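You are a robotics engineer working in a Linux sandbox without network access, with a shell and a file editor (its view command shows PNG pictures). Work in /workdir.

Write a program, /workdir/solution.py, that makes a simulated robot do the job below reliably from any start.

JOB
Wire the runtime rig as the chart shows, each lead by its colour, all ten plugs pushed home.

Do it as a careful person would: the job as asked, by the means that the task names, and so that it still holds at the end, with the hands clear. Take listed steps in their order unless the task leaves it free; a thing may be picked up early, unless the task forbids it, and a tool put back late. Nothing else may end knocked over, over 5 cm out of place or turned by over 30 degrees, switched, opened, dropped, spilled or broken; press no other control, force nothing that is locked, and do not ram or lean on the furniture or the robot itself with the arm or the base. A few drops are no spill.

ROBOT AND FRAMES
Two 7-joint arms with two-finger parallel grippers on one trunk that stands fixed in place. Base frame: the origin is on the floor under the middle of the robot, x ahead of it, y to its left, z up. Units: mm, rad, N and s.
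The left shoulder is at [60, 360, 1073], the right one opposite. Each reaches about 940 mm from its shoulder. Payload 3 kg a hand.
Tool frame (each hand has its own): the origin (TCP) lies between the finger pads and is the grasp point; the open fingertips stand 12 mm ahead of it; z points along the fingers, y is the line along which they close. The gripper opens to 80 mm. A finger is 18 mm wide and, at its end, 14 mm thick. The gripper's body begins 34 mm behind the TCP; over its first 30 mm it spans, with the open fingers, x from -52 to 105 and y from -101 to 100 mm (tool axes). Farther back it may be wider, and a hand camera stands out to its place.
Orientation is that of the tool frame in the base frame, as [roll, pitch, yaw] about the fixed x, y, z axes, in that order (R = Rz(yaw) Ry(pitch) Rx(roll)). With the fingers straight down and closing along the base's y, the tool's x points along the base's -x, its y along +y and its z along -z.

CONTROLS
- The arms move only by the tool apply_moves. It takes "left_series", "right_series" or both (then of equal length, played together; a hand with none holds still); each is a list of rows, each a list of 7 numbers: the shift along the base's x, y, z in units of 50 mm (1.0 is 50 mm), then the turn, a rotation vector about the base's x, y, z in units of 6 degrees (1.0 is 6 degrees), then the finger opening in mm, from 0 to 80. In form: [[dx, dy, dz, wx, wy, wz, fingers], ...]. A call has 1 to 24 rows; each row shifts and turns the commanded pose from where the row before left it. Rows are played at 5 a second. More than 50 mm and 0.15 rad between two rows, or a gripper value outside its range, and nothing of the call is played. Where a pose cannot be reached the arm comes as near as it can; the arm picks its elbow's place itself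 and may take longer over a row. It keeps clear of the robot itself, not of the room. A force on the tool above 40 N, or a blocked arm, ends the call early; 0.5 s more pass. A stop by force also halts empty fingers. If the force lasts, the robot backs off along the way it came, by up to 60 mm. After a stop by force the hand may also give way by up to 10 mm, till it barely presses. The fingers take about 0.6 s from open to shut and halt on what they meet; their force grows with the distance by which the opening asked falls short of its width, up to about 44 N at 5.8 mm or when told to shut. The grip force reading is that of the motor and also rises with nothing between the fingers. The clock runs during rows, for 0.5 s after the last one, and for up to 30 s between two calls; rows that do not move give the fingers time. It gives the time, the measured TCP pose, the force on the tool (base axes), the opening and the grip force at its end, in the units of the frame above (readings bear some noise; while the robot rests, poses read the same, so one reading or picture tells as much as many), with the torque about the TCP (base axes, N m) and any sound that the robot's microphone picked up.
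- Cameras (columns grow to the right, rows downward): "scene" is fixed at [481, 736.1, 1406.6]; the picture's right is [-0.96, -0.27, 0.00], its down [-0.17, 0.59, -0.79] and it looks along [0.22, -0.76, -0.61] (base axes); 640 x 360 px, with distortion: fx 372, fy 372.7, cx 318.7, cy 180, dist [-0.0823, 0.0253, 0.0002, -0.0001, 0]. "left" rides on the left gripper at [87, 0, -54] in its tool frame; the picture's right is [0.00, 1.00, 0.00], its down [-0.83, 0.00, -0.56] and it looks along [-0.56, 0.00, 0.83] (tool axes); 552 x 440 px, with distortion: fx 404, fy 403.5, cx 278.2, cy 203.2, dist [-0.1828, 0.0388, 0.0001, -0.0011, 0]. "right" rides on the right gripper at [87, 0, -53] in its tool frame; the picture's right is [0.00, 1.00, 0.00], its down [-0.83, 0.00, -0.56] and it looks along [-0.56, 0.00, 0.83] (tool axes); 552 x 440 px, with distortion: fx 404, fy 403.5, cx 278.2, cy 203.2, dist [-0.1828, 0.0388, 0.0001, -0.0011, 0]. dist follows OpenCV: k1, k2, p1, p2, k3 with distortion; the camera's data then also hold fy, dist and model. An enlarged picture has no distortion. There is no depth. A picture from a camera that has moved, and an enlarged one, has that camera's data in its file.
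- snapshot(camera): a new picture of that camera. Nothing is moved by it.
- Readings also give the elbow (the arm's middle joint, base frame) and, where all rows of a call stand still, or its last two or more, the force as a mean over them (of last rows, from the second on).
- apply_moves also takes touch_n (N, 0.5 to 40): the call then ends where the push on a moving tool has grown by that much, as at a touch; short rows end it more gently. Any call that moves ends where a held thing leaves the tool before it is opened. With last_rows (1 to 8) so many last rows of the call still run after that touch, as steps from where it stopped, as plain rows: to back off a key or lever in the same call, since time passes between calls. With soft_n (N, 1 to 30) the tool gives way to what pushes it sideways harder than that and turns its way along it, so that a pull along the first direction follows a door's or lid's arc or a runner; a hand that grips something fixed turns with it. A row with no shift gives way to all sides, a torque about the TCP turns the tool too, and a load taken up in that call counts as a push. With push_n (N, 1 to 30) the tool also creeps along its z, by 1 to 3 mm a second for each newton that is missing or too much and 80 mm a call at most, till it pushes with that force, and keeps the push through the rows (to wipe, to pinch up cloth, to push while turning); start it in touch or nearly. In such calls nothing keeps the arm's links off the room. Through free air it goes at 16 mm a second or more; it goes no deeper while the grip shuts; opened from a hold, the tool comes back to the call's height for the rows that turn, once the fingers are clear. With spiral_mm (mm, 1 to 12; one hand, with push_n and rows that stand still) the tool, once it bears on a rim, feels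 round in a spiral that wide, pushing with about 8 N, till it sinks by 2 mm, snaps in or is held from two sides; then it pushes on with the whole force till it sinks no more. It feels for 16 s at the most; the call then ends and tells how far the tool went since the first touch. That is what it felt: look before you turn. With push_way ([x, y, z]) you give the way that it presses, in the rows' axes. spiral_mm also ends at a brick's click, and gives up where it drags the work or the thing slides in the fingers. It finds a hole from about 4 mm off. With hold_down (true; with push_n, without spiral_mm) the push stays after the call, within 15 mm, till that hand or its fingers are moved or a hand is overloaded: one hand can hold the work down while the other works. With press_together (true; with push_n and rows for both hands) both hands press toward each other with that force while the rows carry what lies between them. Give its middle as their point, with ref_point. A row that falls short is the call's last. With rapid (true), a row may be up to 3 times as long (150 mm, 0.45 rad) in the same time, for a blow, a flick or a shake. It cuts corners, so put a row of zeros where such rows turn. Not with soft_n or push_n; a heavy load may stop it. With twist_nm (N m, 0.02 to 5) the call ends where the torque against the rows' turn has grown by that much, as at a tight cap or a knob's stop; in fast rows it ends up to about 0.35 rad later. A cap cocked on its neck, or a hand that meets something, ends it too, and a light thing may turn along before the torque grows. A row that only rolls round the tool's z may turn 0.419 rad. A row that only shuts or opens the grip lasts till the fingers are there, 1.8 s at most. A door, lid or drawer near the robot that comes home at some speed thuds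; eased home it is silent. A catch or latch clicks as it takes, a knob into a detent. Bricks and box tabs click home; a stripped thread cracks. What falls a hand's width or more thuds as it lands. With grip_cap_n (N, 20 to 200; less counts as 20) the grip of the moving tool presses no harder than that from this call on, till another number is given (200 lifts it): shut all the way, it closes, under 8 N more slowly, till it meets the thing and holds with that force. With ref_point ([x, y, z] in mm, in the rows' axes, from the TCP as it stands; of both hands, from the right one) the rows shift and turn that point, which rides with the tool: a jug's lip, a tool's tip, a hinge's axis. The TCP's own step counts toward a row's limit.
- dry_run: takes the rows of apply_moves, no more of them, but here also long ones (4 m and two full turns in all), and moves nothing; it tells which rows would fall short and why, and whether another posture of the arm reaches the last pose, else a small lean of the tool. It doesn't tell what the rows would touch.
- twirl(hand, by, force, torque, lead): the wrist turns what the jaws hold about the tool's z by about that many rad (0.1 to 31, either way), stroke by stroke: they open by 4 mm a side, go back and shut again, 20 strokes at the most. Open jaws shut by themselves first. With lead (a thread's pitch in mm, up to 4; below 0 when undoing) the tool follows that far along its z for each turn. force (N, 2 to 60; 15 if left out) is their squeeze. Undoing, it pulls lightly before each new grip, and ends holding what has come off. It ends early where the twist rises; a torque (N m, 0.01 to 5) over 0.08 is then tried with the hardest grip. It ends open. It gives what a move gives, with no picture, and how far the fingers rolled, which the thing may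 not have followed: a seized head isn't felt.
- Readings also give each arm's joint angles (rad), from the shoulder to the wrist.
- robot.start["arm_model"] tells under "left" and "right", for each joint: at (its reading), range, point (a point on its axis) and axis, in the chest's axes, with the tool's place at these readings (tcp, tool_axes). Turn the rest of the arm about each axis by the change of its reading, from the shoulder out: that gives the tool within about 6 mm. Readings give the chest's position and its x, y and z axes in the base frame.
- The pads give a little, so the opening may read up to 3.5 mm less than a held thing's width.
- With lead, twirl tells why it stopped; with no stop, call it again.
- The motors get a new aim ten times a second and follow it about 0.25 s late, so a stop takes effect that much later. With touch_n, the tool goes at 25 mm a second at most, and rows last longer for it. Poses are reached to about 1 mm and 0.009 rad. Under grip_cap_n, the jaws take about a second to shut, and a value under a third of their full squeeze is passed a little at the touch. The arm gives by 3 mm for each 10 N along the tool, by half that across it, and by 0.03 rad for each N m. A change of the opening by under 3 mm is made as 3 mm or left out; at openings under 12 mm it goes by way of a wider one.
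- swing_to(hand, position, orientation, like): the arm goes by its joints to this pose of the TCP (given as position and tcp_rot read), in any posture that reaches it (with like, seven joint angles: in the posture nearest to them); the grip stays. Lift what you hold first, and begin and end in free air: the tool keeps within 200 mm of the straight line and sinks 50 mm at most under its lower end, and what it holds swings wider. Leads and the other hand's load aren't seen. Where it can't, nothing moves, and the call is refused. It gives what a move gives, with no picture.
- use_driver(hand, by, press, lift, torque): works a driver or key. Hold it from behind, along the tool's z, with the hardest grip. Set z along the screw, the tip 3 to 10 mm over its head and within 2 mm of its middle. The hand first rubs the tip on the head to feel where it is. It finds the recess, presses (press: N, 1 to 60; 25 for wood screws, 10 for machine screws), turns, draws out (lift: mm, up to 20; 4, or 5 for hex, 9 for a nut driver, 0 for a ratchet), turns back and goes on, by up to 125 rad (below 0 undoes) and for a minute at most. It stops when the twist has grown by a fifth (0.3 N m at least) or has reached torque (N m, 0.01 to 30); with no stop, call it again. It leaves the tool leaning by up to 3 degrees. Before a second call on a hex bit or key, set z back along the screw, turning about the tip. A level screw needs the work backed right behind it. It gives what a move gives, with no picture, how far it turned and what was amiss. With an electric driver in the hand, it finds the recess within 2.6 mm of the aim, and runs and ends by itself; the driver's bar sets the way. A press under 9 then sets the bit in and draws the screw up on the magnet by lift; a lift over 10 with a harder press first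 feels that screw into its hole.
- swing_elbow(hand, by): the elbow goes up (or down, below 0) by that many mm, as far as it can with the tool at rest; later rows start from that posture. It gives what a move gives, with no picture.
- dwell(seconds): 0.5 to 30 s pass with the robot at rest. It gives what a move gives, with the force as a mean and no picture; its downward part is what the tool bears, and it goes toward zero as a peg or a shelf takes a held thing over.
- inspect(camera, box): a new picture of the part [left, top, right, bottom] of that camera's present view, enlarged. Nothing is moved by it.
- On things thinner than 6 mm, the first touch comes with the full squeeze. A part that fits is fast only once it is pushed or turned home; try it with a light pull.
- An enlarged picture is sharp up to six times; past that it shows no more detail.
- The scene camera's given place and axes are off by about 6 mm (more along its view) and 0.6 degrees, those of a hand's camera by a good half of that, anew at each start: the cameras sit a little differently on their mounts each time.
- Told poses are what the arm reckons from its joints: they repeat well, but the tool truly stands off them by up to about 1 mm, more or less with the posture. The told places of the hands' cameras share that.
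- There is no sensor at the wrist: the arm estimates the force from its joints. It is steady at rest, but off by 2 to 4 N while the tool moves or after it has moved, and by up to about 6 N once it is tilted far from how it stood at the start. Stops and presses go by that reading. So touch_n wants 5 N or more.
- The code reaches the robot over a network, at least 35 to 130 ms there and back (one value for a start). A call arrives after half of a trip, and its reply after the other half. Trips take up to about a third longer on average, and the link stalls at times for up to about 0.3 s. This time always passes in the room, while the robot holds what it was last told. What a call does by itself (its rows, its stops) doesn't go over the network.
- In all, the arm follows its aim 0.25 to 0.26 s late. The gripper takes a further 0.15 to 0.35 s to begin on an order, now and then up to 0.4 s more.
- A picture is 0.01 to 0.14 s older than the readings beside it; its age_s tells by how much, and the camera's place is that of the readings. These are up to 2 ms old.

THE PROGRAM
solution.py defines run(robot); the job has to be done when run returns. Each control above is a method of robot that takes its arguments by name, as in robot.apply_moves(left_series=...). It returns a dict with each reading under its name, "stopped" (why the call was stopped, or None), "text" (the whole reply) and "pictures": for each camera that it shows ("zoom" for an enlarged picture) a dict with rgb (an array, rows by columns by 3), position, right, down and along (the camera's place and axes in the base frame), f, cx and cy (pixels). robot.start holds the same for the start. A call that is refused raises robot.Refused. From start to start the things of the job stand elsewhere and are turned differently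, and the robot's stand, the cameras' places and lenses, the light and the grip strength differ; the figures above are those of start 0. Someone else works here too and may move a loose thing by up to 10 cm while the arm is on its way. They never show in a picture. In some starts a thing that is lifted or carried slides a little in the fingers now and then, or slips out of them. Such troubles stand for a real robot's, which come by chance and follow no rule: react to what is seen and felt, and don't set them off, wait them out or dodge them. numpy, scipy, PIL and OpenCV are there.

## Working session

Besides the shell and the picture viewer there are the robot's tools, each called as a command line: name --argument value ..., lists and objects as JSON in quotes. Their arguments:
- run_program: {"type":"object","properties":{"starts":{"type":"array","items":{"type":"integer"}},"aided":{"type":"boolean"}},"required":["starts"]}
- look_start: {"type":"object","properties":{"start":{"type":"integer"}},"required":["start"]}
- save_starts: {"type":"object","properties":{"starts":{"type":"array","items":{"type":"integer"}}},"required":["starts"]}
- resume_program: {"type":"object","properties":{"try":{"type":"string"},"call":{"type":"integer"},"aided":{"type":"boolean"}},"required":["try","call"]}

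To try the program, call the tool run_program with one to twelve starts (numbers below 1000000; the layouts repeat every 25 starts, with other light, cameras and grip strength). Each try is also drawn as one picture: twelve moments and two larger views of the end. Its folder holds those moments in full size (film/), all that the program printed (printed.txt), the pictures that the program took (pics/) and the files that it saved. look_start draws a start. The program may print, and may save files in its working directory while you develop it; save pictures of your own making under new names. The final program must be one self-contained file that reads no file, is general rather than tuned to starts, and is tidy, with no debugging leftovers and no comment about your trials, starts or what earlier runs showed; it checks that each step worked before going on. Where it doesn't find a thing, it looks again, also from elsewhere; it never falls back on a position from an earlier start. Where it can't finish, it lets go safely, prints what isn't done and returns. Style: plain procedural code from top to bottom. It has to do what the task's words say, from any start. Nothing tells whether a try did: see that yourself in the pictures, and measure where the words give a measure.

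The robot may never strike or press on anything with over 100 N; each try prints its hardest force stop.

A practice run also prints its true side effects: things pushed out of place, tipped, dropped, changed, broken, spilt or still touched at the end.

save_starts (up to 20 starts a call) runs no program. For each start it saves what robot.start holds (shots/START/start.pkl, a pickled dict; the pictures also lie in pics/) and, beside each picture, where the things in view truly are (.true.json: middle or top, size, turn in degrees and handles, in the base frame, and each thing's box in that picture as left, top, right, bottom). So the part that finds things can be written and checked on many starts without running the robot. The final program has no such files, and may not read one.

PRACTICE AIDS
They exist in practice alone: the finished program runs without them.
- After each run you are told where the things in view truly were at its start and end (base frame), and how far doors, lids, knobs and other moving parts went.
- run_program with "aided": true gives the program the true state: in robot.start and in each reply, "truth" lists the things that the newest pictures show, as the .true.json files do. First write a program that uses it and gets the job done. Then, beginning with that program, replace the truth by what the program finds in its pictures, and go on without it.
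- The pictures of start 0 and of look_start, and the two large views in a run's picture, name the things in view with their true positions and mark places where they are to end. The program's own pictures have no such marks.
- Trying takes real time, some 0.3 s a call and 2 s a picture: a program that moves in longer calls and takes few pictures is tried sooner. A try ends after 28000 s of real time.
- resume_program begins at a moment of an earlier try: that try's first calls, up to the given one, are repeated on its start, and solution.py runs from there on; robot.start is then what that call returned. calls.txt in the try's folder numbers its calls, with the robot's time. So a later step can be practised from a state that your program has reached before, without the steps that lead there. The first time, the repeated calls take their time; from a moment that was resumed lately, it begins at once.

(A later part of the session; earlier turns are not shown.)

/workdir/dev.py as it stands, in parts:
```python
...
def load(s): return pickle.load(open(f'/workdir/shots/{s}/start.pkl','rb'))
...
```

```bash
cd /workdir; cat dev.py; echo ======; cat t_kin2.py; echo ======; cat lib0.py; echo ======; cat cam.py; echo =====; cat mm.py; echo ====; cat solution.py | tail -80; ls runs runs/*
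```

```text
import glob,json,pickle,time,os
for _f in sorted(glob.glob('/workdir/src/*.py')): exec(compile(open(_f).read(),_f,'exec'))
def load(s): return pickle.load(open(f'/workdir/shots/{s}/start.pkl','rb'))
def save(n,im): cv2.imwrite(n,np.ascontiguousarray(np.clip(im,0,255).astype(np.uint8)[:,:,::-1]))
def truth_start(s):
    T={}
    for c in ['scene','left','right']:
        for t in json.load(open(f'/workdir/shots/{s}/pics/000_{c}.true.json'))['things']: T[(t['name'],tuple(t['centre']))]=t
    return list(T.values())
BN={'bench supply':'supply','driver box':'driver','light sphere':'sphere','runtime logger':'logger'}
def true_face(t):
    y=np.radians(t['yaw']+90); return np.r_[(np.array(t['centre'])-heading(y)*t['size'][1]/2)[:2],y]
np.set_printoptions(precision=2,suppress=True,linewidth=200)
======
from t_kin import *
def post(cell,hand,pos,rot,q,easy):
    low, high = cell["arms"][hand]["range"].T
    q = np.array(q, float)
    for it in range(60):
        at, axes_now, points, axes = arm_chain(cell, hand, q)
        miss = np.r_[(pos - at) / 300, Rotation.from_matrix(rot @ axes_now.T).as_rotvec()]
        J=np.vstack([np.cross(axes, at - points).T / 300, axes.T])
        a,b=np.exp(np.minimum((low-q)/0.15,1)),np.exp(np.minimum((q-high)/0.15,1))
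        g=0.02*(q-easy)+(b-a)*2; H=np.diag(0.05+(a+b)*2/0.15)
        near=1e9
        for j in (3,5,6):
            gap=points[j,1]-cell['wall']-ARM_RADIUS; near=min(near,gap)
            row=np.zeros(7); row[:j]=np.cross(axes[:j], points[j] - points[:j])[:, 1]/15
            w=0.3*np.exp(min(-gap/15,1)); g-=w*row; H+=w*np.outer(row,row)
        step=np.linalg.solve(H+1e4*J.T@J,1e4*J.T@miss-g)
        q += step * min(1.0, 0.2 / max(np.abs(step).max(), 1e-9))
        if np.abs(step).max() < 2e-3: break
    return q,np.minimum(q - low, high - q).min(),near,np.abs(miss).max(),np.linalg.svd(J,compute_uv=False)[-1]
for easy in ([-0.4,0.9,0.8,2.05,-1.8,0.6,-1.4],[0.3,0.8,0,2.0,0,-0.3,-3.0],[0.8,0.8,-0.5,2.05,1.9,0.5,1.1]):
  print(easy)
  for th in (44,30):
   for h,wall,pts in (('right',-525,((520,-260),(650,-280),(760,-265),(520,-100),(760,-100))),):
    cell['wall']=wall
    for x,y in pts:
        o=[]
        for yaw in (-45,-30,-15,0,15,30,45,60):
            q=easy
            for f in (0,0.25,0.5,0.75,1):
                q,m,near,miss,sv=post(cell,h,np.array([740,-200,790])*(1-f)+f*np.array([x,y,756]),grip_axes(np.radians(yaw*f),np.radians(th)),q,np.array(easy))
            o.append(f"{m:4.1f} {sv:.2f} {q[4]:4.1f} {q[5]:4.1f}" if m>0.08 and near>-5 and miss<0.01 else ' '*19)
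        print(th,f"{x} {y:4d}",'|'.join(o))
======
import numpy as np, pickle, time
from scipy.spatial.transform import Rotation as Rot
def pose(r,h):
    return np.array(r[h+'_position'],float), Rot.from_euler('xyz',r[h+'_tcp_rot']).as_matrix()
def ori(yaw,tilt,flip):
    # tilt: fingers lean forward (deg); flip: camera on far side
    R=np.array([[-1,0,0],[0,1,0],[0,0,-1.]])
    if flip: R=R@Rot.from_euler('z',np.pi).as_matrix()
    return Rot.from_euler('z',yaw,degrees=True).as_matrix()@Rot.from_euler('y',-tilt,degrees=True).as_matrix()@R
def rows_to(p0,R0,p1,R1,g,step=40,astep=0.12):
    d=np.array(p1,float)-p0; w=Rot.from_matrix(R1@R0.T).as_rotvec()
    n=int(max(1,np.ceil(np.linalg.norm(d)/step),np.ceil(np.linalg.norm(w)/astep)))
    return [list(d/n/50)+list(np.degrees(w)/n/6)+[g]]*n
class S: pass
def go(robot,h,p,R,g=80,**k):
    p0,R0=pose(S.r,h)
    rows=rows_to(p0,R0,p,R,g,**{a:k.pop(a) for a in ('step','astep') if a in k})
    while rows:
        t=time.time()
        S.r=robot.apply_moves(**{h+'_series':rows[:24]},**k); rows=rows[24:]
        if S.r['stopped']: print('STOP',S.r['stopped']); break
    p0,R0=pose(S.r,h)
    print(h,'t',S.r['time'],'err',np.round(p0-p,1),np.round(Rot.from_matrix(R@R0.T).as_rotvec(),3),'q',S.r[h+'_joint angles'],'F',S.r[h+'_force'],list(S.r['pictures']))
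    return S.r
def st(h,tag=''):
    r=S.r; print(tag,'t',r['time'],'p',r[h+'_position'],'rot',r[h+'_tcp_rot'],'F',r[h+'_force'],'T',r[h+'_torque'],'w',r[h+'_gripper_width'],r[h+'_gripper_force'],r['stopped'],[l for l in r['text'].split('\n') if not l.startswith(('left','right','chest','time'))])
def rel(robot,h,d,g,n=1,still=0,**k):
    S.r=robot.apply_moves(**{h+'_series':[list(np.array(d,float)/n/50)+[0,0,0,g]]*n+[[0]*6+[g]]*still},**k); st(h,str(np.round(d,1))); return S.r
def hd(yaw): return np.array([np.cos(np.radians(yaw)),np.sin(np.radians(yaw)),0])
def plugs(robot,name,cams=('scene',)):
    out={}
    for c in cams:
        for t in robot.snapshot(camera=c)['truth']:
            if t['name']==name+' plug': out[tuple(t['centre'])]=(t['centre'],(t['yaw']+90+180)%360-180,t['tilt'])
    return list(out.values())
======
import numpy as np, cv2, json, pickle
def loadpic(path):
    path=path.replace('.png','')
    d=json.load(open(path+'.json')); d={k:(np.array(v) if isinstance(v,list) else v) for k,v in d.items()}
    d['rgb']=cv2.imread(path+'.png')[:,:,::-1].copy(); return d
def proj(p,X):
    X=np.asarray(X,float); d=X-p['position']
    z=d@p['along']; x=d@p['right']/z; y=d@p['down']/z
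    if 'dist' in p:
        k1,k2,p1,p2,k3=p['dist']; r=x*x+y*y; s=1+k1*r+k2*r*r+k3*r**3
        x,y=x*s+2*p1*x*y+p2*(r+2*x*x), y*s+p1*(r+2*y*y)+2*p2*x*y
    return np.stack([p['f']*x+p['cx'],p.get('fy',p['f'])*y+p['cy']],-1)
def plane_view(p,o,u,v,ur,vr,s):
    U,V=np.meshgrid(np.arange(ur[0],ur[1],1/s),np.arange(vr[0],vr[1],1/s))
    X=np.array(o,float)+U[...,None]*np.array(u,float)+V[...,None]*np.array(v,float)
    uv=proj(p,X).astype(np.float32)
    return cv2.remap(p['rgb'],uv[...,0],uv[...,1],cv2.INTER_CUBIC)
def grid(im,ur,vr,s,step=10):
    im=im.copy()
    for a in range(int(np.ceil(ur[0]/step))*step,int(ur[1]),step):
        x=int(round((a-ur[0])*s)); im[::4,x]=(0,255,255); cv2.putText(im,str(a),(x+1,10),0,0.33,(255,255,0),1)
    for a in range(int(np.ceil(vr[0]/step))*step,int(vr[1]),step):
        y=int(round((a-vr[0])*s)); im[y,::4]=(0,255,255); cv2.putText(im,str(a),(1,y-1),0,0.33,(255,255,0),1)
    return im
def save(n,im): cv2.imwrite(n,np.ascontiguousarray(im[:,:,::-1]))
=====
import sys,cv2,numpy as np
# mm.py out cols scale files...
out,cols,sc=sys.argv[1],int(sys.argv[2]),float(sys.argv[3])
ims=[cv2.imread(f) for f in sys.argv[4:]]
for im,f in zip(ims,sys.argv[4:]): cv2.putText(im,f.split('/')[-1][:-4],(3,14),0,0.5,(0,255,255),1)
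H=max(i.shape[0] for i in ims);W=max(i.shape[1] for i in ims)
ims=[np.pad(i,((0,H-i.shape[0]),(0,W-i.shape[1]),(0,0))) for i in ims]
while len(ims)%cols: ims.append(ims[0]*0)
m=np.vstack([np.hstack(ims[i:i+cols]) for i in range(0,len(ims),cols)])
cv2.imwrite(out,cv2.resize(m,None,fx=sc,fy=sc,interpolation=cv2.INTER_AREA if sc<1 else cv2.INTER_CUBIC))
====
import numpy as np, pickle, time
from scipy.spatial.transform import Rotation as Rot
def pose(r,h):
    return np.array(r[h+'_position'],float), Rot.from_euler('xyz',r[h+'_tcp_rot']).as_matrix()
def ori(yaw,tilt,flip):
    # tilt: fingers lean forward (deg); flip: camera on far side
    R=np.array([[-1,0,0],[0,1,0],[0,0,-1.]])
    if flip: R=R@Rot.from_euler('z',np.pi).as_matrix()
    return Rot.from_euler('z',yaw,degrees=True).as_matrix()@Rot.from_euler('y',-tilt,degrees=True).as_matrix()@R
def rows_to(p0,R0,p1,R1,g,step=40,astep=0.12):
    d=np.array(p1,float)-p0; w=Rot.from_matrix(R1@R0.T).as_rotvec()
    n=int(max(1,np.ceil(np.linalg.norm(d)/step),np.ceil(np.linalg.norm(w)/astep)))
    return [list(d/n/50)+list(np.degrees(w)/n/6)+[g]]*n
class S: pass
def go(robot,h,p,R,g=80,**k):
    p0,R0=pose(S.r,h)
    rows=rows_to(p0,R0,p,R,g,**{a:k.pop(a) for a in ('step','astep') if a in k})
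    while rows:
        t=time.time()
        S.r=robot.apply_moves(**{h+'_series':rows[:24]},**k); rows=rows[24:]
        if S.r['stopped']: print('STOP',S.r['stopped']); break
    p0,R0=pose(S.r,h)
    print(h,'t',S.r['time'],'err',np.round(p0-p,1),np.round(Rot.from_matrix(R@R0.T).as_rotvec(),3),'q',S.r[h+'_joint angles'],'F',S.r[h+'_force'],list(S.r['pictures']))
    return S.r
def st(h,tag=''):
    r=S.r; print(tag,'t',r['time'],'p',r[h+'_position'],'rot',r[h+'_tcp_rot'],'F',r[h+'_force'],'T',r[h+'_torque'],'w',r[h+'_gripper_width'],r[h+'_gripper_force'],r['stopped'],[l for l in r['text'].split('\n') if not l.startswith(('left','right','chest','time'))])
def rel(robot,h,d,g,n=1,still=0,**k):
    S.r=robot.apply_moves(**{h+'_series':[list(np.array(d,float)/n/50)+[0,0,0,g]]*n+[[0]*6+[g]]*still},**k); st(h,str(np.round(d,1))); return S.r
def hd(yaw): return np.array([np.cos(np.radians(yaw)),np.sin(np.radians(yaw)),0])
def plugs(robot,name,cams=('scene',)):
    out={}
    for c in cams:
        for t in robot.snapshot(camera=c)['truth']:
            if t['name']==name+' plug': out[tuple(t['centre'])]=(t['centre'],(t['yaw']+90+180)%360-180,t['tilt'])
    return list(out.values())
def run(robot):
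    S.r=robot.start; h='left'
    S.r=robot.swing_to(hand=h,position=[600,280,960],orientation=list(Rot.from_matrix(ori(-12,42,1)).as_euler('xyz')),like=[-1.124, 0.784, 1.103, 2.32, -2.374, 0.408, -1.452]); st(h); print(S.r['left_joint angles'])
    S.r=robot.swing_to(hand=h,position=[600,280,860],orientation=list(Rot.from_matrix(ori(-12,42,1)).as_euler('xyz')),like=[-1.124, 0.784, 1.103, 2.32, -2.374, 0.408, -1.452]); st(h); print(S.r['left_joint angles'])
    P=np.array([697,339,746.])+hd(-12)*(14-21)
    go(robot,h,P+[0,0,40],ori(-12,42,1),30)
    go(robot,h,P+[0,0,10],ori(-12,42,1),30)
    rel(robot,h,[0,0,0],0,1,3)
    rel(robot,h,[0,0,34],0,3)
    def show(p,yaw):
        go(robot,h,p,ori(yaw,42,1),0,step=15,astep=0.06)
        r=robot.inspect(camera='scene',box=[220,180,440,360])
        print('   ',p,yaw,[(t['centre'],t['yaw']+90,t['tilt']) for t in r['truth'] if t['name']=='red plug'])
    show([620,340,790],-12)
    show([620,340,790],0)
    show([720,340,790],0)
    show([620,340,790],0)
    show([620,400,790],0)
    show([620,340,790],0)
    show([620,340,850],0)
    show([620,340,920],0)
    show([620,340,790],0)
    show([620,260,790],0)
    K=np.array([772.0,259.8+2,790+1.5])
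    show(K-hd(11)*(35+40),11)
    go(robot,h,K-hd(11)*(35+3),ori(11,42,1),0,step=20,astep=0.06);st(h)
    rel(robot,h,[0,0,0],0,1,2,push_n=30,spiral_mm=5,push_way=list(hd(11)))
    pass
    rel(robot,h,[0,0,0],0,1,2)
    r=robot.inspect(camera='scene',box=[220,180,440,360])
    print([(t['centre'],t['yaw']+90,t['tilt']) for t in r['truth'] if t['name']=='red plug'])
runs:
002_start1
004_start0
005_start0
006_start0
007_start0
008_start0

runs/002_start1:
pics

runs/004_start0:
calls.txt
ex1.pkl
film
film.png
pics
printed.txt
solution.py

runs/005_start0:
calls.txt
ex2.pkl
film
film.png
pics
printed.txt
solution.py

runs/006_start0:
calls.txt
film
film.png
pics
printed.txt
solution.py

runs/007_start0:
calls.txt
film
film.png
pics
printed.txt
solution.py

runs/008_start0:
calls.txt
film
film.png
pics
printed.txt
solution.py
```

View /workdir/start0/pics/000_scene.png

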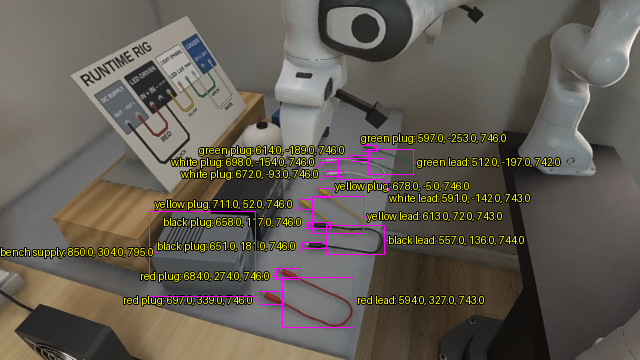

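```bash
cd /workdir; ls runs/006_start0/pics runs/005_start0/pics | head -80; cat t_face.py; cat t_kin.py | head -30; python3 - <<'E'
import pickle
d=pickle.load(open('shots/0/start.pkl','rb'))
print({k:(type(v)) for k,v in d.items()})
print(d['text'])
print(d['arm_model']['left'])
print({k:v for k,v in d['pictures']['left'].items() if k!='rgb'})
E
```

```text
runs/005_start0/pics:
000_left.json
000_left.png
000_right.json
000_right.png
000_scene.json
000_scene.png
002_zoom.json
002_zoom.png
004_zoom.json
004_zoom.png
006_zoom.json
006_zoom.png
010_zoom.json
010_zoom.png
013_zoom.json
013_zoom.png
018_zoom.json
018_zoom.png
019_zoom.json
019_zoom.png
021_zoom.json
021_zoom.png
022_zoom.json
022_zoom.png
025_zoom.json
025_zoom.png
044_left.json
044_left.png
045_zoom.json
045_zoom.png

runs/006_start0/pics:
000_left.json
000_left.png
000_right.json
000_right.png
000_scene.json
000_scene.png
021_left.json
021_left.png
025_left.json
025_left.png
028_zoom.json
028_zoom.png
030_zoom.json
030_zoom.png
032_left.json
032_left.png
033_zoom.json
033_zoom.png
034_zoom.json
034_zoom.png
036_left.json
036_left.png
052_left.json
052_left.png
053_zoom.json
053_zoom.png
from dev import *
for s in range(25):
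    d=load(s); t=time.time(); o=[]
    for h in ('left','right'):
        b=find_faces(corrected(d['pictures'][h],np.zeros(6)),list(BOXES))
        o.append(' '.join(f"{n[:2]} {v[0]:.2f}({v[1][0]:.0f},{v[1][1]:.0f},{np.degrees(v[1][2]):.0f})" for n,v in b.items()))
    tr=[(BN[t['name']],(true_face(t)*[1,1,57.3]).round()) for t in truth_start(s) if t['name'] in BN]
    print(s,o[0],'|',o[1],tr)
print(time.time()-t)
import numpy as np, pickle, time
from scipy.spatial.transform import Rotation
TILT=np.radians(44); UP=np.array([0,0,1.]); ARM_RADIUS=85
EASY_POSTURE=np.array([-0.4,0.9,0.8,2.05,-2.15,0.8,-1.2])
exec(open('src/a_kin.py').read())
d=pickle.load(open('shots/0/start.pkl','rb'))
cell=dict(chest=np.array(d['chest position']),wall=-525,arms={h:{k:np.array(v) for k,v in m.items()} for h,m in d['arm_model'].items()})
for m in cell['arms'].values(): m['axis']/=np.linalg.norm(m['axis'],axis=1)[:,None]
if __name__=='__main__':
  t=time.time();n=0
  for h,wall,pts in (('left',-525,((520,330),(700,380),(760,330),(520,150),(760,150),(520,0),(760,0),(760,-80))),('right',-525,((520,-260),(700,-300),(760,-265),(520,-120),(760,-120),(760,0),(760,80))),('right',-675,((600,-450),(760,-415)))):
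    cell['wall']=wall
    for x,y in pts:
        o=[]
        for yaw in (-60,-45,-30,-15,0,15,30,45,60):
            q=EASY_POSTURE; s=1 if h=='left' else -1
            for f in (0,0.33,0.66,1):
                q,st=posture(cell,h,np.array([700,200*s,790])*(1-f)+f*np.array([x,y,756]),grip_axes(np.radians(yaw*f)),q);n+=1
            o.append(f"{st:4.1f} {q[4]:4.1f} {q[5]:4.1f}")
        print(h[0],f"{x} {y:4d}",'|'.join(o))
  print((time.time()-t)/n)
{'stopped': <class 'NoneType'>, 'text': <class 'str'>, 'time': <class 'float'>, 'left_position': <class 'list'>, 'left_tcp_rot': <class 'list'>, 'left_force': <class 'list'>, 'left_torque': <class 'list'>, 'left_gripper_width': <class 'float'>, 'left_gripper_force': <class 'float'>, 'left_joint angles': <class 'list'>, 'left_elbow': <class 'list'>, 'right_position': <class 'list'>, 'right_tcp_rot': <class 'list'>, 'right_force': <class 'list'>, 'right_torque': <class 'list'>, 'right_gripper_width': <class 'float'>, 'right_gripper_force': <class 'float'>, 'right_joint angles': <class 'list'>, 'right_elbow': <class 'list'>, 'chest position': <class 'list'>, 'chest axes': <class 'list'>, 'pictures': <class 'dict'>, 'arm_model': <class 'dict'>}
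time: 0.0
left_position: [625.7, 246.7, 1068.1]
left_tcp_rot: [-3.141, 0.0, 3.141]
left_force: [0.0, 0.0, 0.0]
left_torque: [0.0, 0.0, 0.0]
left_gripper_width: 80.0
left_gripper_force: 0.0
left_joint angles: [0.14, 0.089, 0.059, 1.963, -0.005, 1.087, 0.202]
left_elbow: [169.0, 340.0, 1379.9]
right_position: [469.5, -212.6, 1110.1]
right_tcp_rot: [-3.14, 0.0, -3.14]
right_force: [0.0, 0.0, 0.0]
right_torque: [0.0, 0.0, 0.0]
right_gripper_width: 80.0
right_gripper_force: 0.1
right_joint angles: [0.204, -0.374, 0.129, 2.358, 0.049, 1.154, 0.302]
right_elbow: [19.9, -358.2, 1397.1]
chest position: [-0.2, -0.1, 1072.9]
chest axes: [[1.0, 0.0, 0.0], [0.0, 1.0, 0.0], [0.0, 0.0, 1.0]]
{'at': [0.1398, 0.08971, 0.06004, 1.96419, -0.00593, 1.08786, 0.20298], 'range': [[-2.86234, 2.86234], [-1.72788, 1.72788], [-2.86234, 2.86234], [0.10472, 3.03687], [-2.86234, 2.86234], [-0.57596, 3.12414], [-3.64774, 2.07694]], 'point': [[60.0, 360.0, 0.0], [60.0, 360.0, 0.0], [88.0, 356.1, 314.7], [168.6, 339.7, 307.4], [539.3, 264.2, 202.1], [539.3, 264.2, 202.1], [625.6, 246.5, 95.1]], 'axis': [[0.0, 0.0, -1.0], [0.1393, 0.9903, 0.0], [-0.0887, 0.0125, -0.996], [0.1981, 0.9802, -0.0054], [-0.8676, 0.1779, 0.4643], [0.2008, 0.9796, -0.0002], [-0.0001, 0.0002, 1.0]], 'slides': [False, False, False, False, False, False, False], 'tcp': [625.6, 246.5, -4.9], 'tool_axes': [[-1.0, -0.0007, -0.0001], [-0.0007, 1.0, -0.0002], [0.0001, -0.0002, -1.0]]}
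{'position': array([ 539. ,  246.6, 1122.3]), 'right': array([ 5.e-04,  1.e+00, -4.e-04]), 'down': array([ 8.260e-01, -2.000e-04,  5.637e-01]), 'along': array([ 5.637e-01, -6.000e-04, -8.260e-01]), 'f': 404.0, 'cx': 278.2, 'cy': 203.2, 'fy': 403.5, 'dist': array([-1.828e-01,  3.880e-02,  1.000e-04, -1.100e-03,  0.000e+00]), 'model': 'radial', 'age_s': 0.047}
```

```bash
cd /workdir; python3 mm.py tmp/a.png 3 0.9 runs/006_start0/pics/{021_left,025_left,028_zoom,030_zoom,032_left,033_zoom,034_zoom,036_left,052_left}.png; python3 mm.py tmp/b.png 3 0.9 shots/{0,1,2}/pics/000_left.png shots/{0,1,2}/pics/000_right.png
```

```text
(no output)
```

View /workdir/tmp/a.png

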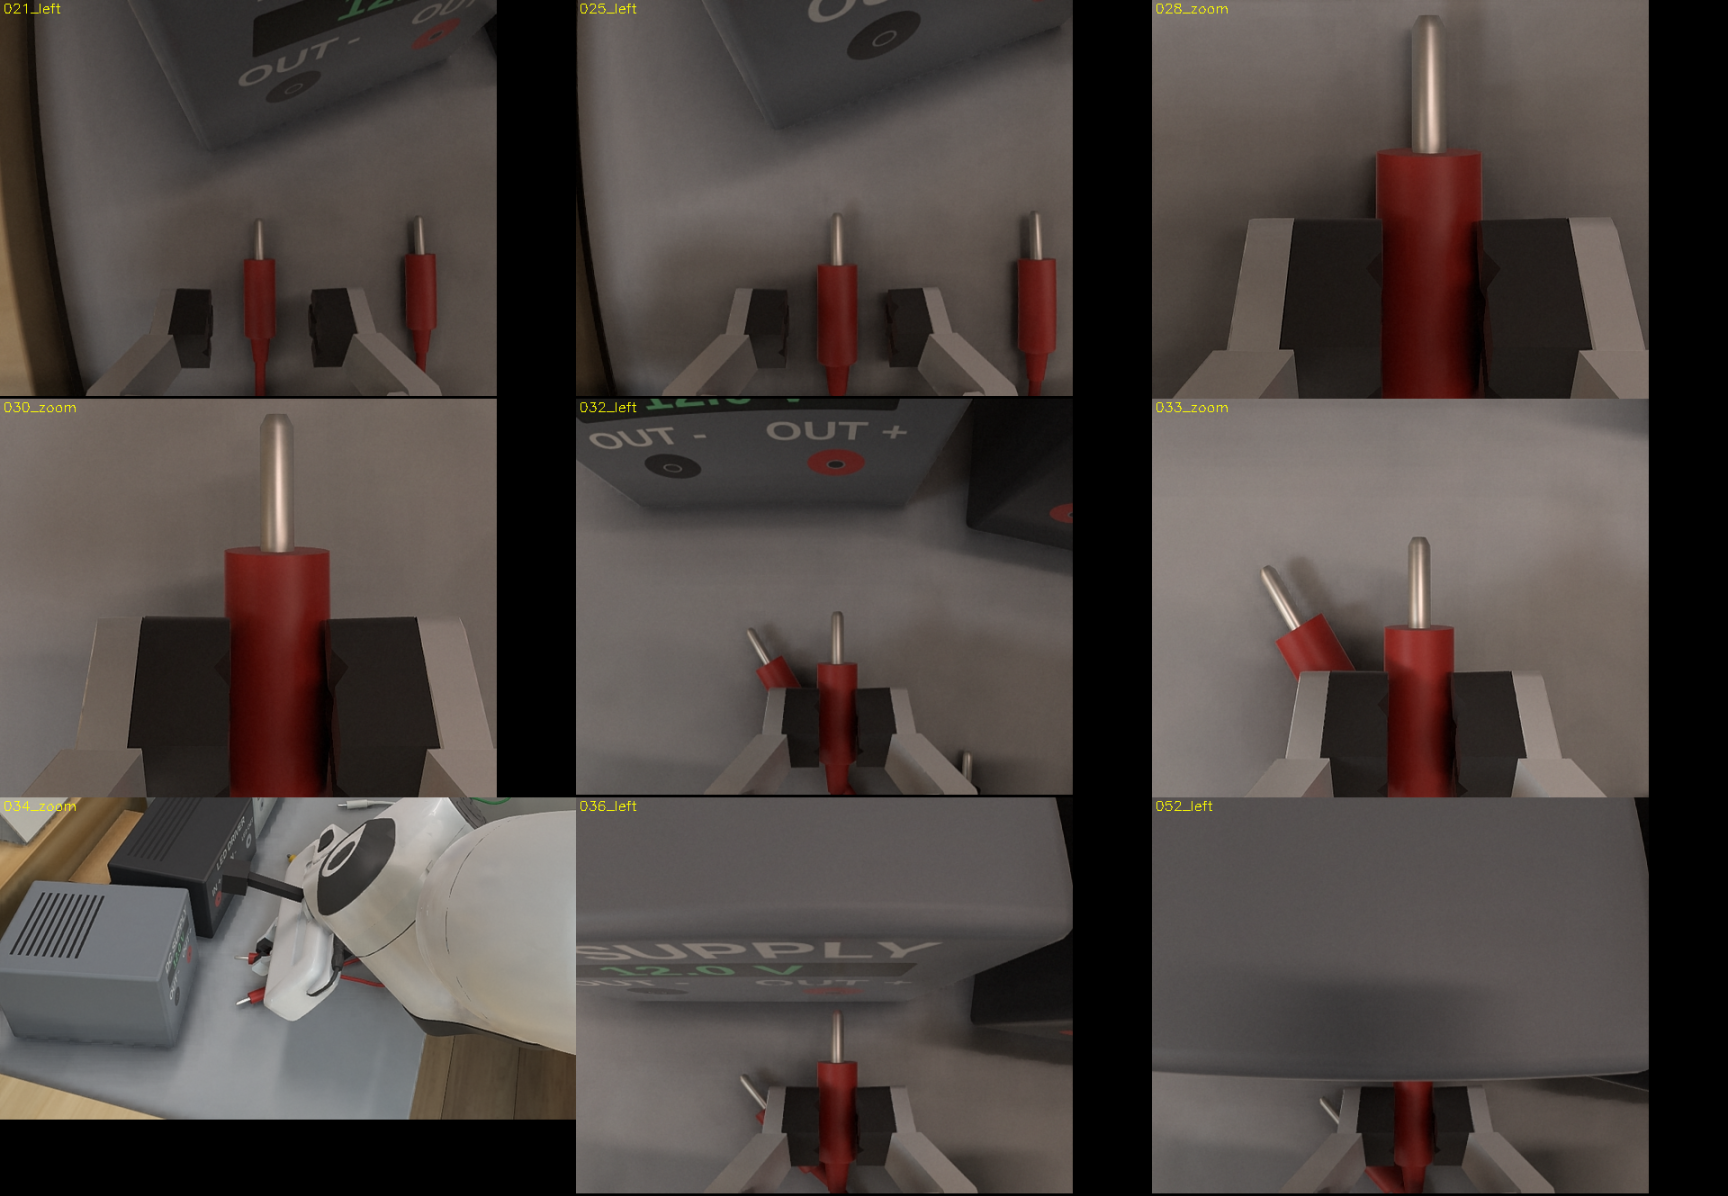

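View /workdir/tmp/b.png

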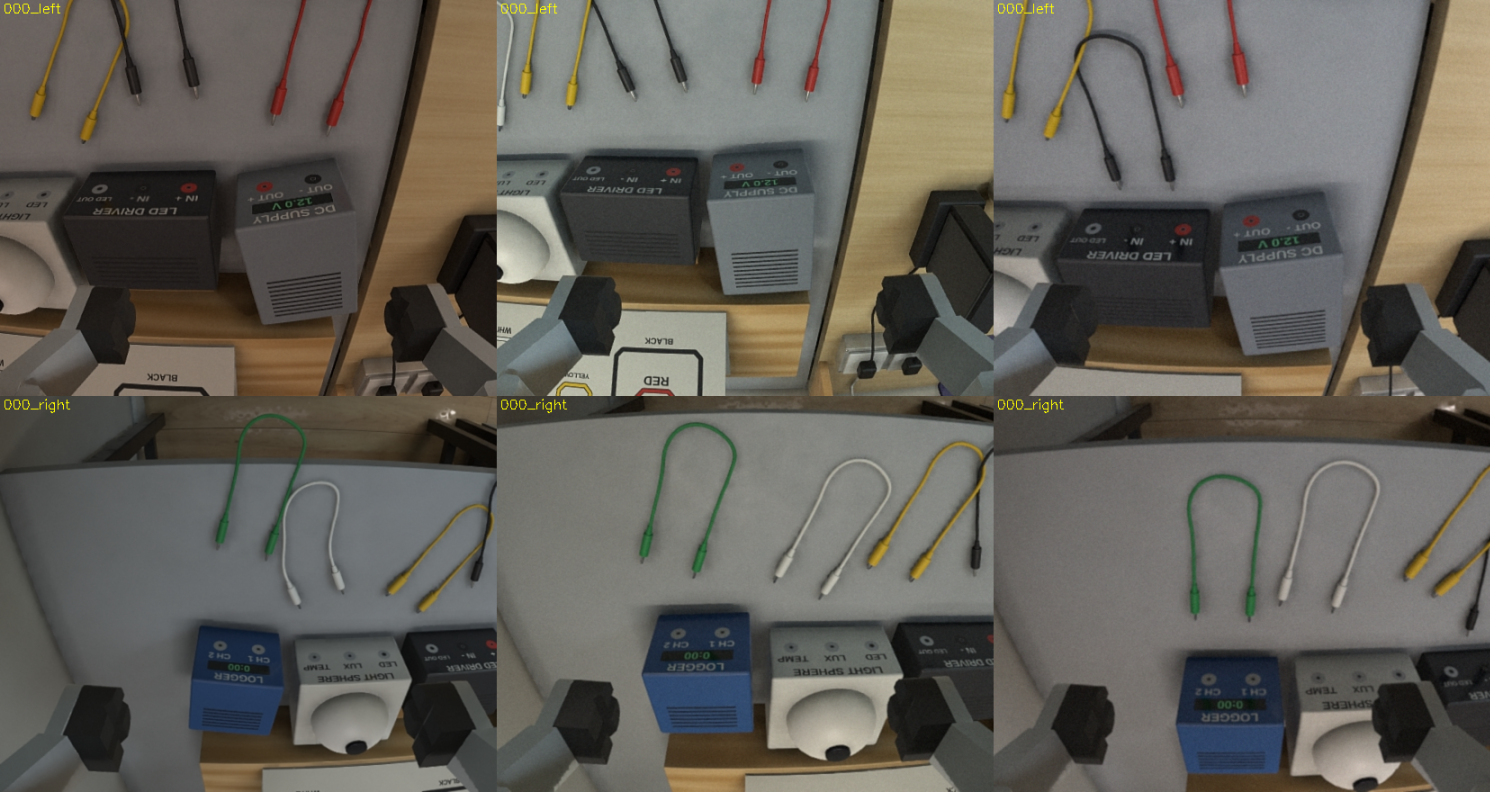

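```bash
cd /workdir; cut -c1-260 runs/008_start0/printed.txt | head -60; cat runs/008_start0/calls.txt | cut -c1-120 | head -50; cat start0/pics/000_scene.json | head -c 600
```

```text
 t 3.5 p [599.6, 280.4, 960.2] rot [-3.14, -0.733, -0.215] F [0.9, -1.0, -0.1] T [0.16, -0.13, 0.1] w 80.0 0.0 None []
[-1.243, 0.407, 1.227, 2.347, -2.03, 0.134, -1.552]
 t 4.8 p [600.0, 280.1, 860.2] rot [-3.14, -0.735, -0.213] F [0.6, -0.6, 1.8] T [0.14, 0.08, 0.06] w 80.0 0.1 None []
[-1.107, 0.757, 1.087, 2.316, -2.389, 0.389, -1.414]
left t 6.2 err [ 0.2  0.  -0.9] [-0.    -0.003 -0.001] q [-0.92, 1.025, 0.838, 1.923, -2.412, 0.274, -1.58] F [-0.4, -0.4, 0.4] []
left t 6.9 err [-0.2 -0.3  0.2] [-0.002 -0.002 -0.005] q [-0.913, 1.103, 0.829, 1.888, -2.485, 0.302, -1.555] F [0.3, -0.3, 0.4] []
[0 0 0] t 8.7 p [690.1, 340.2, 756.0] rot [-3.14, -0.731, -0.206] F [0.8, -0.1, 0.3] T [0.07, -0.16, 0.01] w 10.6 44.1 None []
[ 0  0 34] t 9.8 p [689.5, 340.1, 789.9] rot [-3.141, -0.73, -0.206] F [0.5, -0.5, -1.3] T [-0.07, -0.15, -0.05] w 10.6 44.4 None []
left t 11.4 err [0.7 0.9 0.6] [-0.001  0.     0.004] q [-1.098, 0.963, 0.935, 2.169, -2.581, 0.36, -1.452] F [0.6, -0.6, 0.0] []
    [620, 340, 790] -12 [([628.0, 339.0, 781.0], -12.0, 90), ([660.0, 281.0, 746.0], 1.0, 90)]
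left t 12.8 err [-1.2 -0.5 -0.3] [-0.001  0.007 -0.001] q [-1.114, 0.962, 0.99, 2.25, -2.525, 0.583, -1.319] F [0.8, 1.0, 0.8] []
    [620, 340, 790] 0 [([626.0, 339.0, 780.0], 0.0, 91), ([656.0, 281.0, 746.0], 4.0, 90)]
left t 14.8 err [ 1.3 -0.2 -0.4] [ 0.001 -0.    -0.001] q [-0.909, 1.075, 0.906, 1.901, -2.307, 0.482, -1.543] F [-1.3, 0.5, 0.2] []
    [720, 340, 790] 0 [([728.0, 340.0, 780.0], 0.0, 90), ([685.0, 260.0, 746.0], -19.0, 90)]
left t 16.8 err [-0.6  0.5 -0.1] [ 0.003 -0.005 -0.002] q [-1.108, 0.956, 0.984, 2.243, -2.503, 0.565, -1.332] F [2.3, -1.1, 1.3] []
    [620, 340, 790] 0 [([626.0, 341.0, 780.0], 0.0, 90), ([669.0, 265.0, 746.0], 3.0, 90)]
left t 18.2 err [0.4 0.1 0.3] [ 0.003  0.004 -0.002] q [-1.199, 0.948, 0.951, 2.203, -2.559, 0.454, -1.365] F [0.4, -0.7, -0.4] []
    [620, 400, 790] 0 [([627.0, 400.0, 780.0], 0.0, 90), ([658.0, 271.0, 746.0], -16.0, 90)]
left t 19.8 err [-0.7 -0.4 -0.3] [-0.006 -0.    -0.001] q [-1.107, 0.956, 0.986, 2.246, -2.512, 0.578, -1.33] F [-0.2, 0.7, -0.1] []
    [620, 340, 790] 0 [([626.0, 339.0, 780.0], 0.0, 90), ([649.0, 276.0, 746.0], -1.0, 90)]
left t 21.4 err [-0.3  0.4  0.3] [ 0.005 -0.005 -0.001] q [-1.173, 0.796, 1.075, 2.292, -2.342, 0.483, -1.381] F [0.4, 0.5, -1.0] []
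    [620, 340, 850] 0 [([627.0, 340.0, 840.0], 0.0, 90), ([648.0, 272.0, 746.0], -2.0, 90)]
left t 23.0 err [0.9 0.  0.3] [-0.004 -0.     0.005] q [-1.262, 0.59, 1.183, 2.321, -2.122, 0.358, -1.473] F [0.2, 0.3, -0.7] []
    [620, 340, 920] 0 [([628.0, 340.0, 910.0], 0.0, 90), ([649.0, 271.0, 749.0], -38.0, 78)]
left t 25.5 err [ 0.3 -0.1 -0.9] [ 0.003  0.004 -0.002] q [-1.1, 0.955, 0.979, 2.241, -2.52, 0.565, -1.311] F [-0.8, -0.7, 1.9] []
    [620, 340, 790] 0 [([627.0, 340.0, 779.0], 0.0, 90), ([646.0, 278.0, 746.0], -2.0, 90)]
left t 27.3 err [-0.2 -0.2 -0.3] [ 0.003  0.004 -0.002] q [-0.962, 0.991, 1.023, 2.253, -2.445, 0.717, -1.281] F [1.1, 1.2, 1.0] []
    [620, 260, 790] 0 [([627.0, 260.0, 780.0], 0.0, 90), ([635.0, 275.0, 746.0], 30.0, 90)]
left t 29.2 err [-0.4  0.3  0.5] [-0.003 -0.006  0.006] q [-0.794, 1.086, 1.011, 2.011, -2.251, 0.834, -1.326] F [-1.2, 0.4, 1.2] []
    [698.37796124 247.48932535 791.5       ] 11 [([705.0, 249.0, 782.0], 10.0, 90), ([670.0, 278.0, 746.0], 62.0, 90)]
left t 30.2 err [ 0.2 -0.3 -0.3] [ 0.004  0.001 -0.001] q [-0.742, 1.127, 0.984, 1.88, -2.22, 0.794, -1.386] F [-0.9, -0.3, 0.0] []
 t 30.2 p [734.9, 254.2, 791.2] rot [3.136, -0.733, 0.197] F [-0.9, -0.3, 0.0] T [-0.04, -0.18, 0.02] w 10.6 43.4 None []
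[0 0 0] t 37.2 p [764.0, 257.7, 792.6] rot [3.137, -0.621, 0.199] F [-1.5, -0.6, 0.4] T [-0.07, -0.17, -0.01] w 11.2 44.4 stopped in row 3 (left hand): the force on the tool passed its limit at 40 N (the readings are from after the stop); the commanded pose is
[0 0 0] t 38.4 p [764.0, 257.7, 792.6] rot [3.137, -0.621, 0.199] F [-1.3, 1.2, 0.9] T [-0.24, -0.25, -0.2] w 11.2 44.2 None ['stops so far: 1, the hardest at 40 N']
[([766.0, 258.0, 782.0], 11.0, 89), ([724.0, 292.0, 746.0], 66.0, 90)]
1 3.5 s swing_to
2 4.8 s swing_to
3 6.2 s apply_moves
4 6.9 s apply_moves
5 8.7 s apply_moves
6 9.8 s apply_moves
7 11.4 s apply_moves
8 11.4 s inspect
9 12.8 s apply_moves
10 12.8 s inspect
11 14.8 s apply_moves
12 14.9 s inspect
13 16.8 s apply_moves
14 16.9 s inspect
15 18.2 s apply_moves
16 18.3 s inspect
17 19.8 s apply_moves
18 19.9 s inspect
19 21.4 s apply_moves
20 21.5 s inspect
21 23.0 s apply_moves
22 23.1 s inspect
23 25.5 s apply_moves
24 25.5 s inspect
25 27.3 s apply_moves
26 27.3 s inspect
27 29.2 s apply_moves
28 29.3 s inspect
29 30.2 s apply_moves
30 37.2 s apply_moves
31 38.4 s apply_moves
32 38.4 s inspect
{"position": [481.0, 736.1, 1406.6], "right": [-0.962, -0.2729, 0.0], "down": [-0.1676, 0.591, -0.789], "along": [0.2153, -0.7591, -0.6143], "f": 372.0, "cx": 318.7, "cy": 180.0, "fy": 372.7, "dist": [-0.0823, 0.0253, 0.0002, -0.0001, 0], "model": "radial", "age_s": 0.015}
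```

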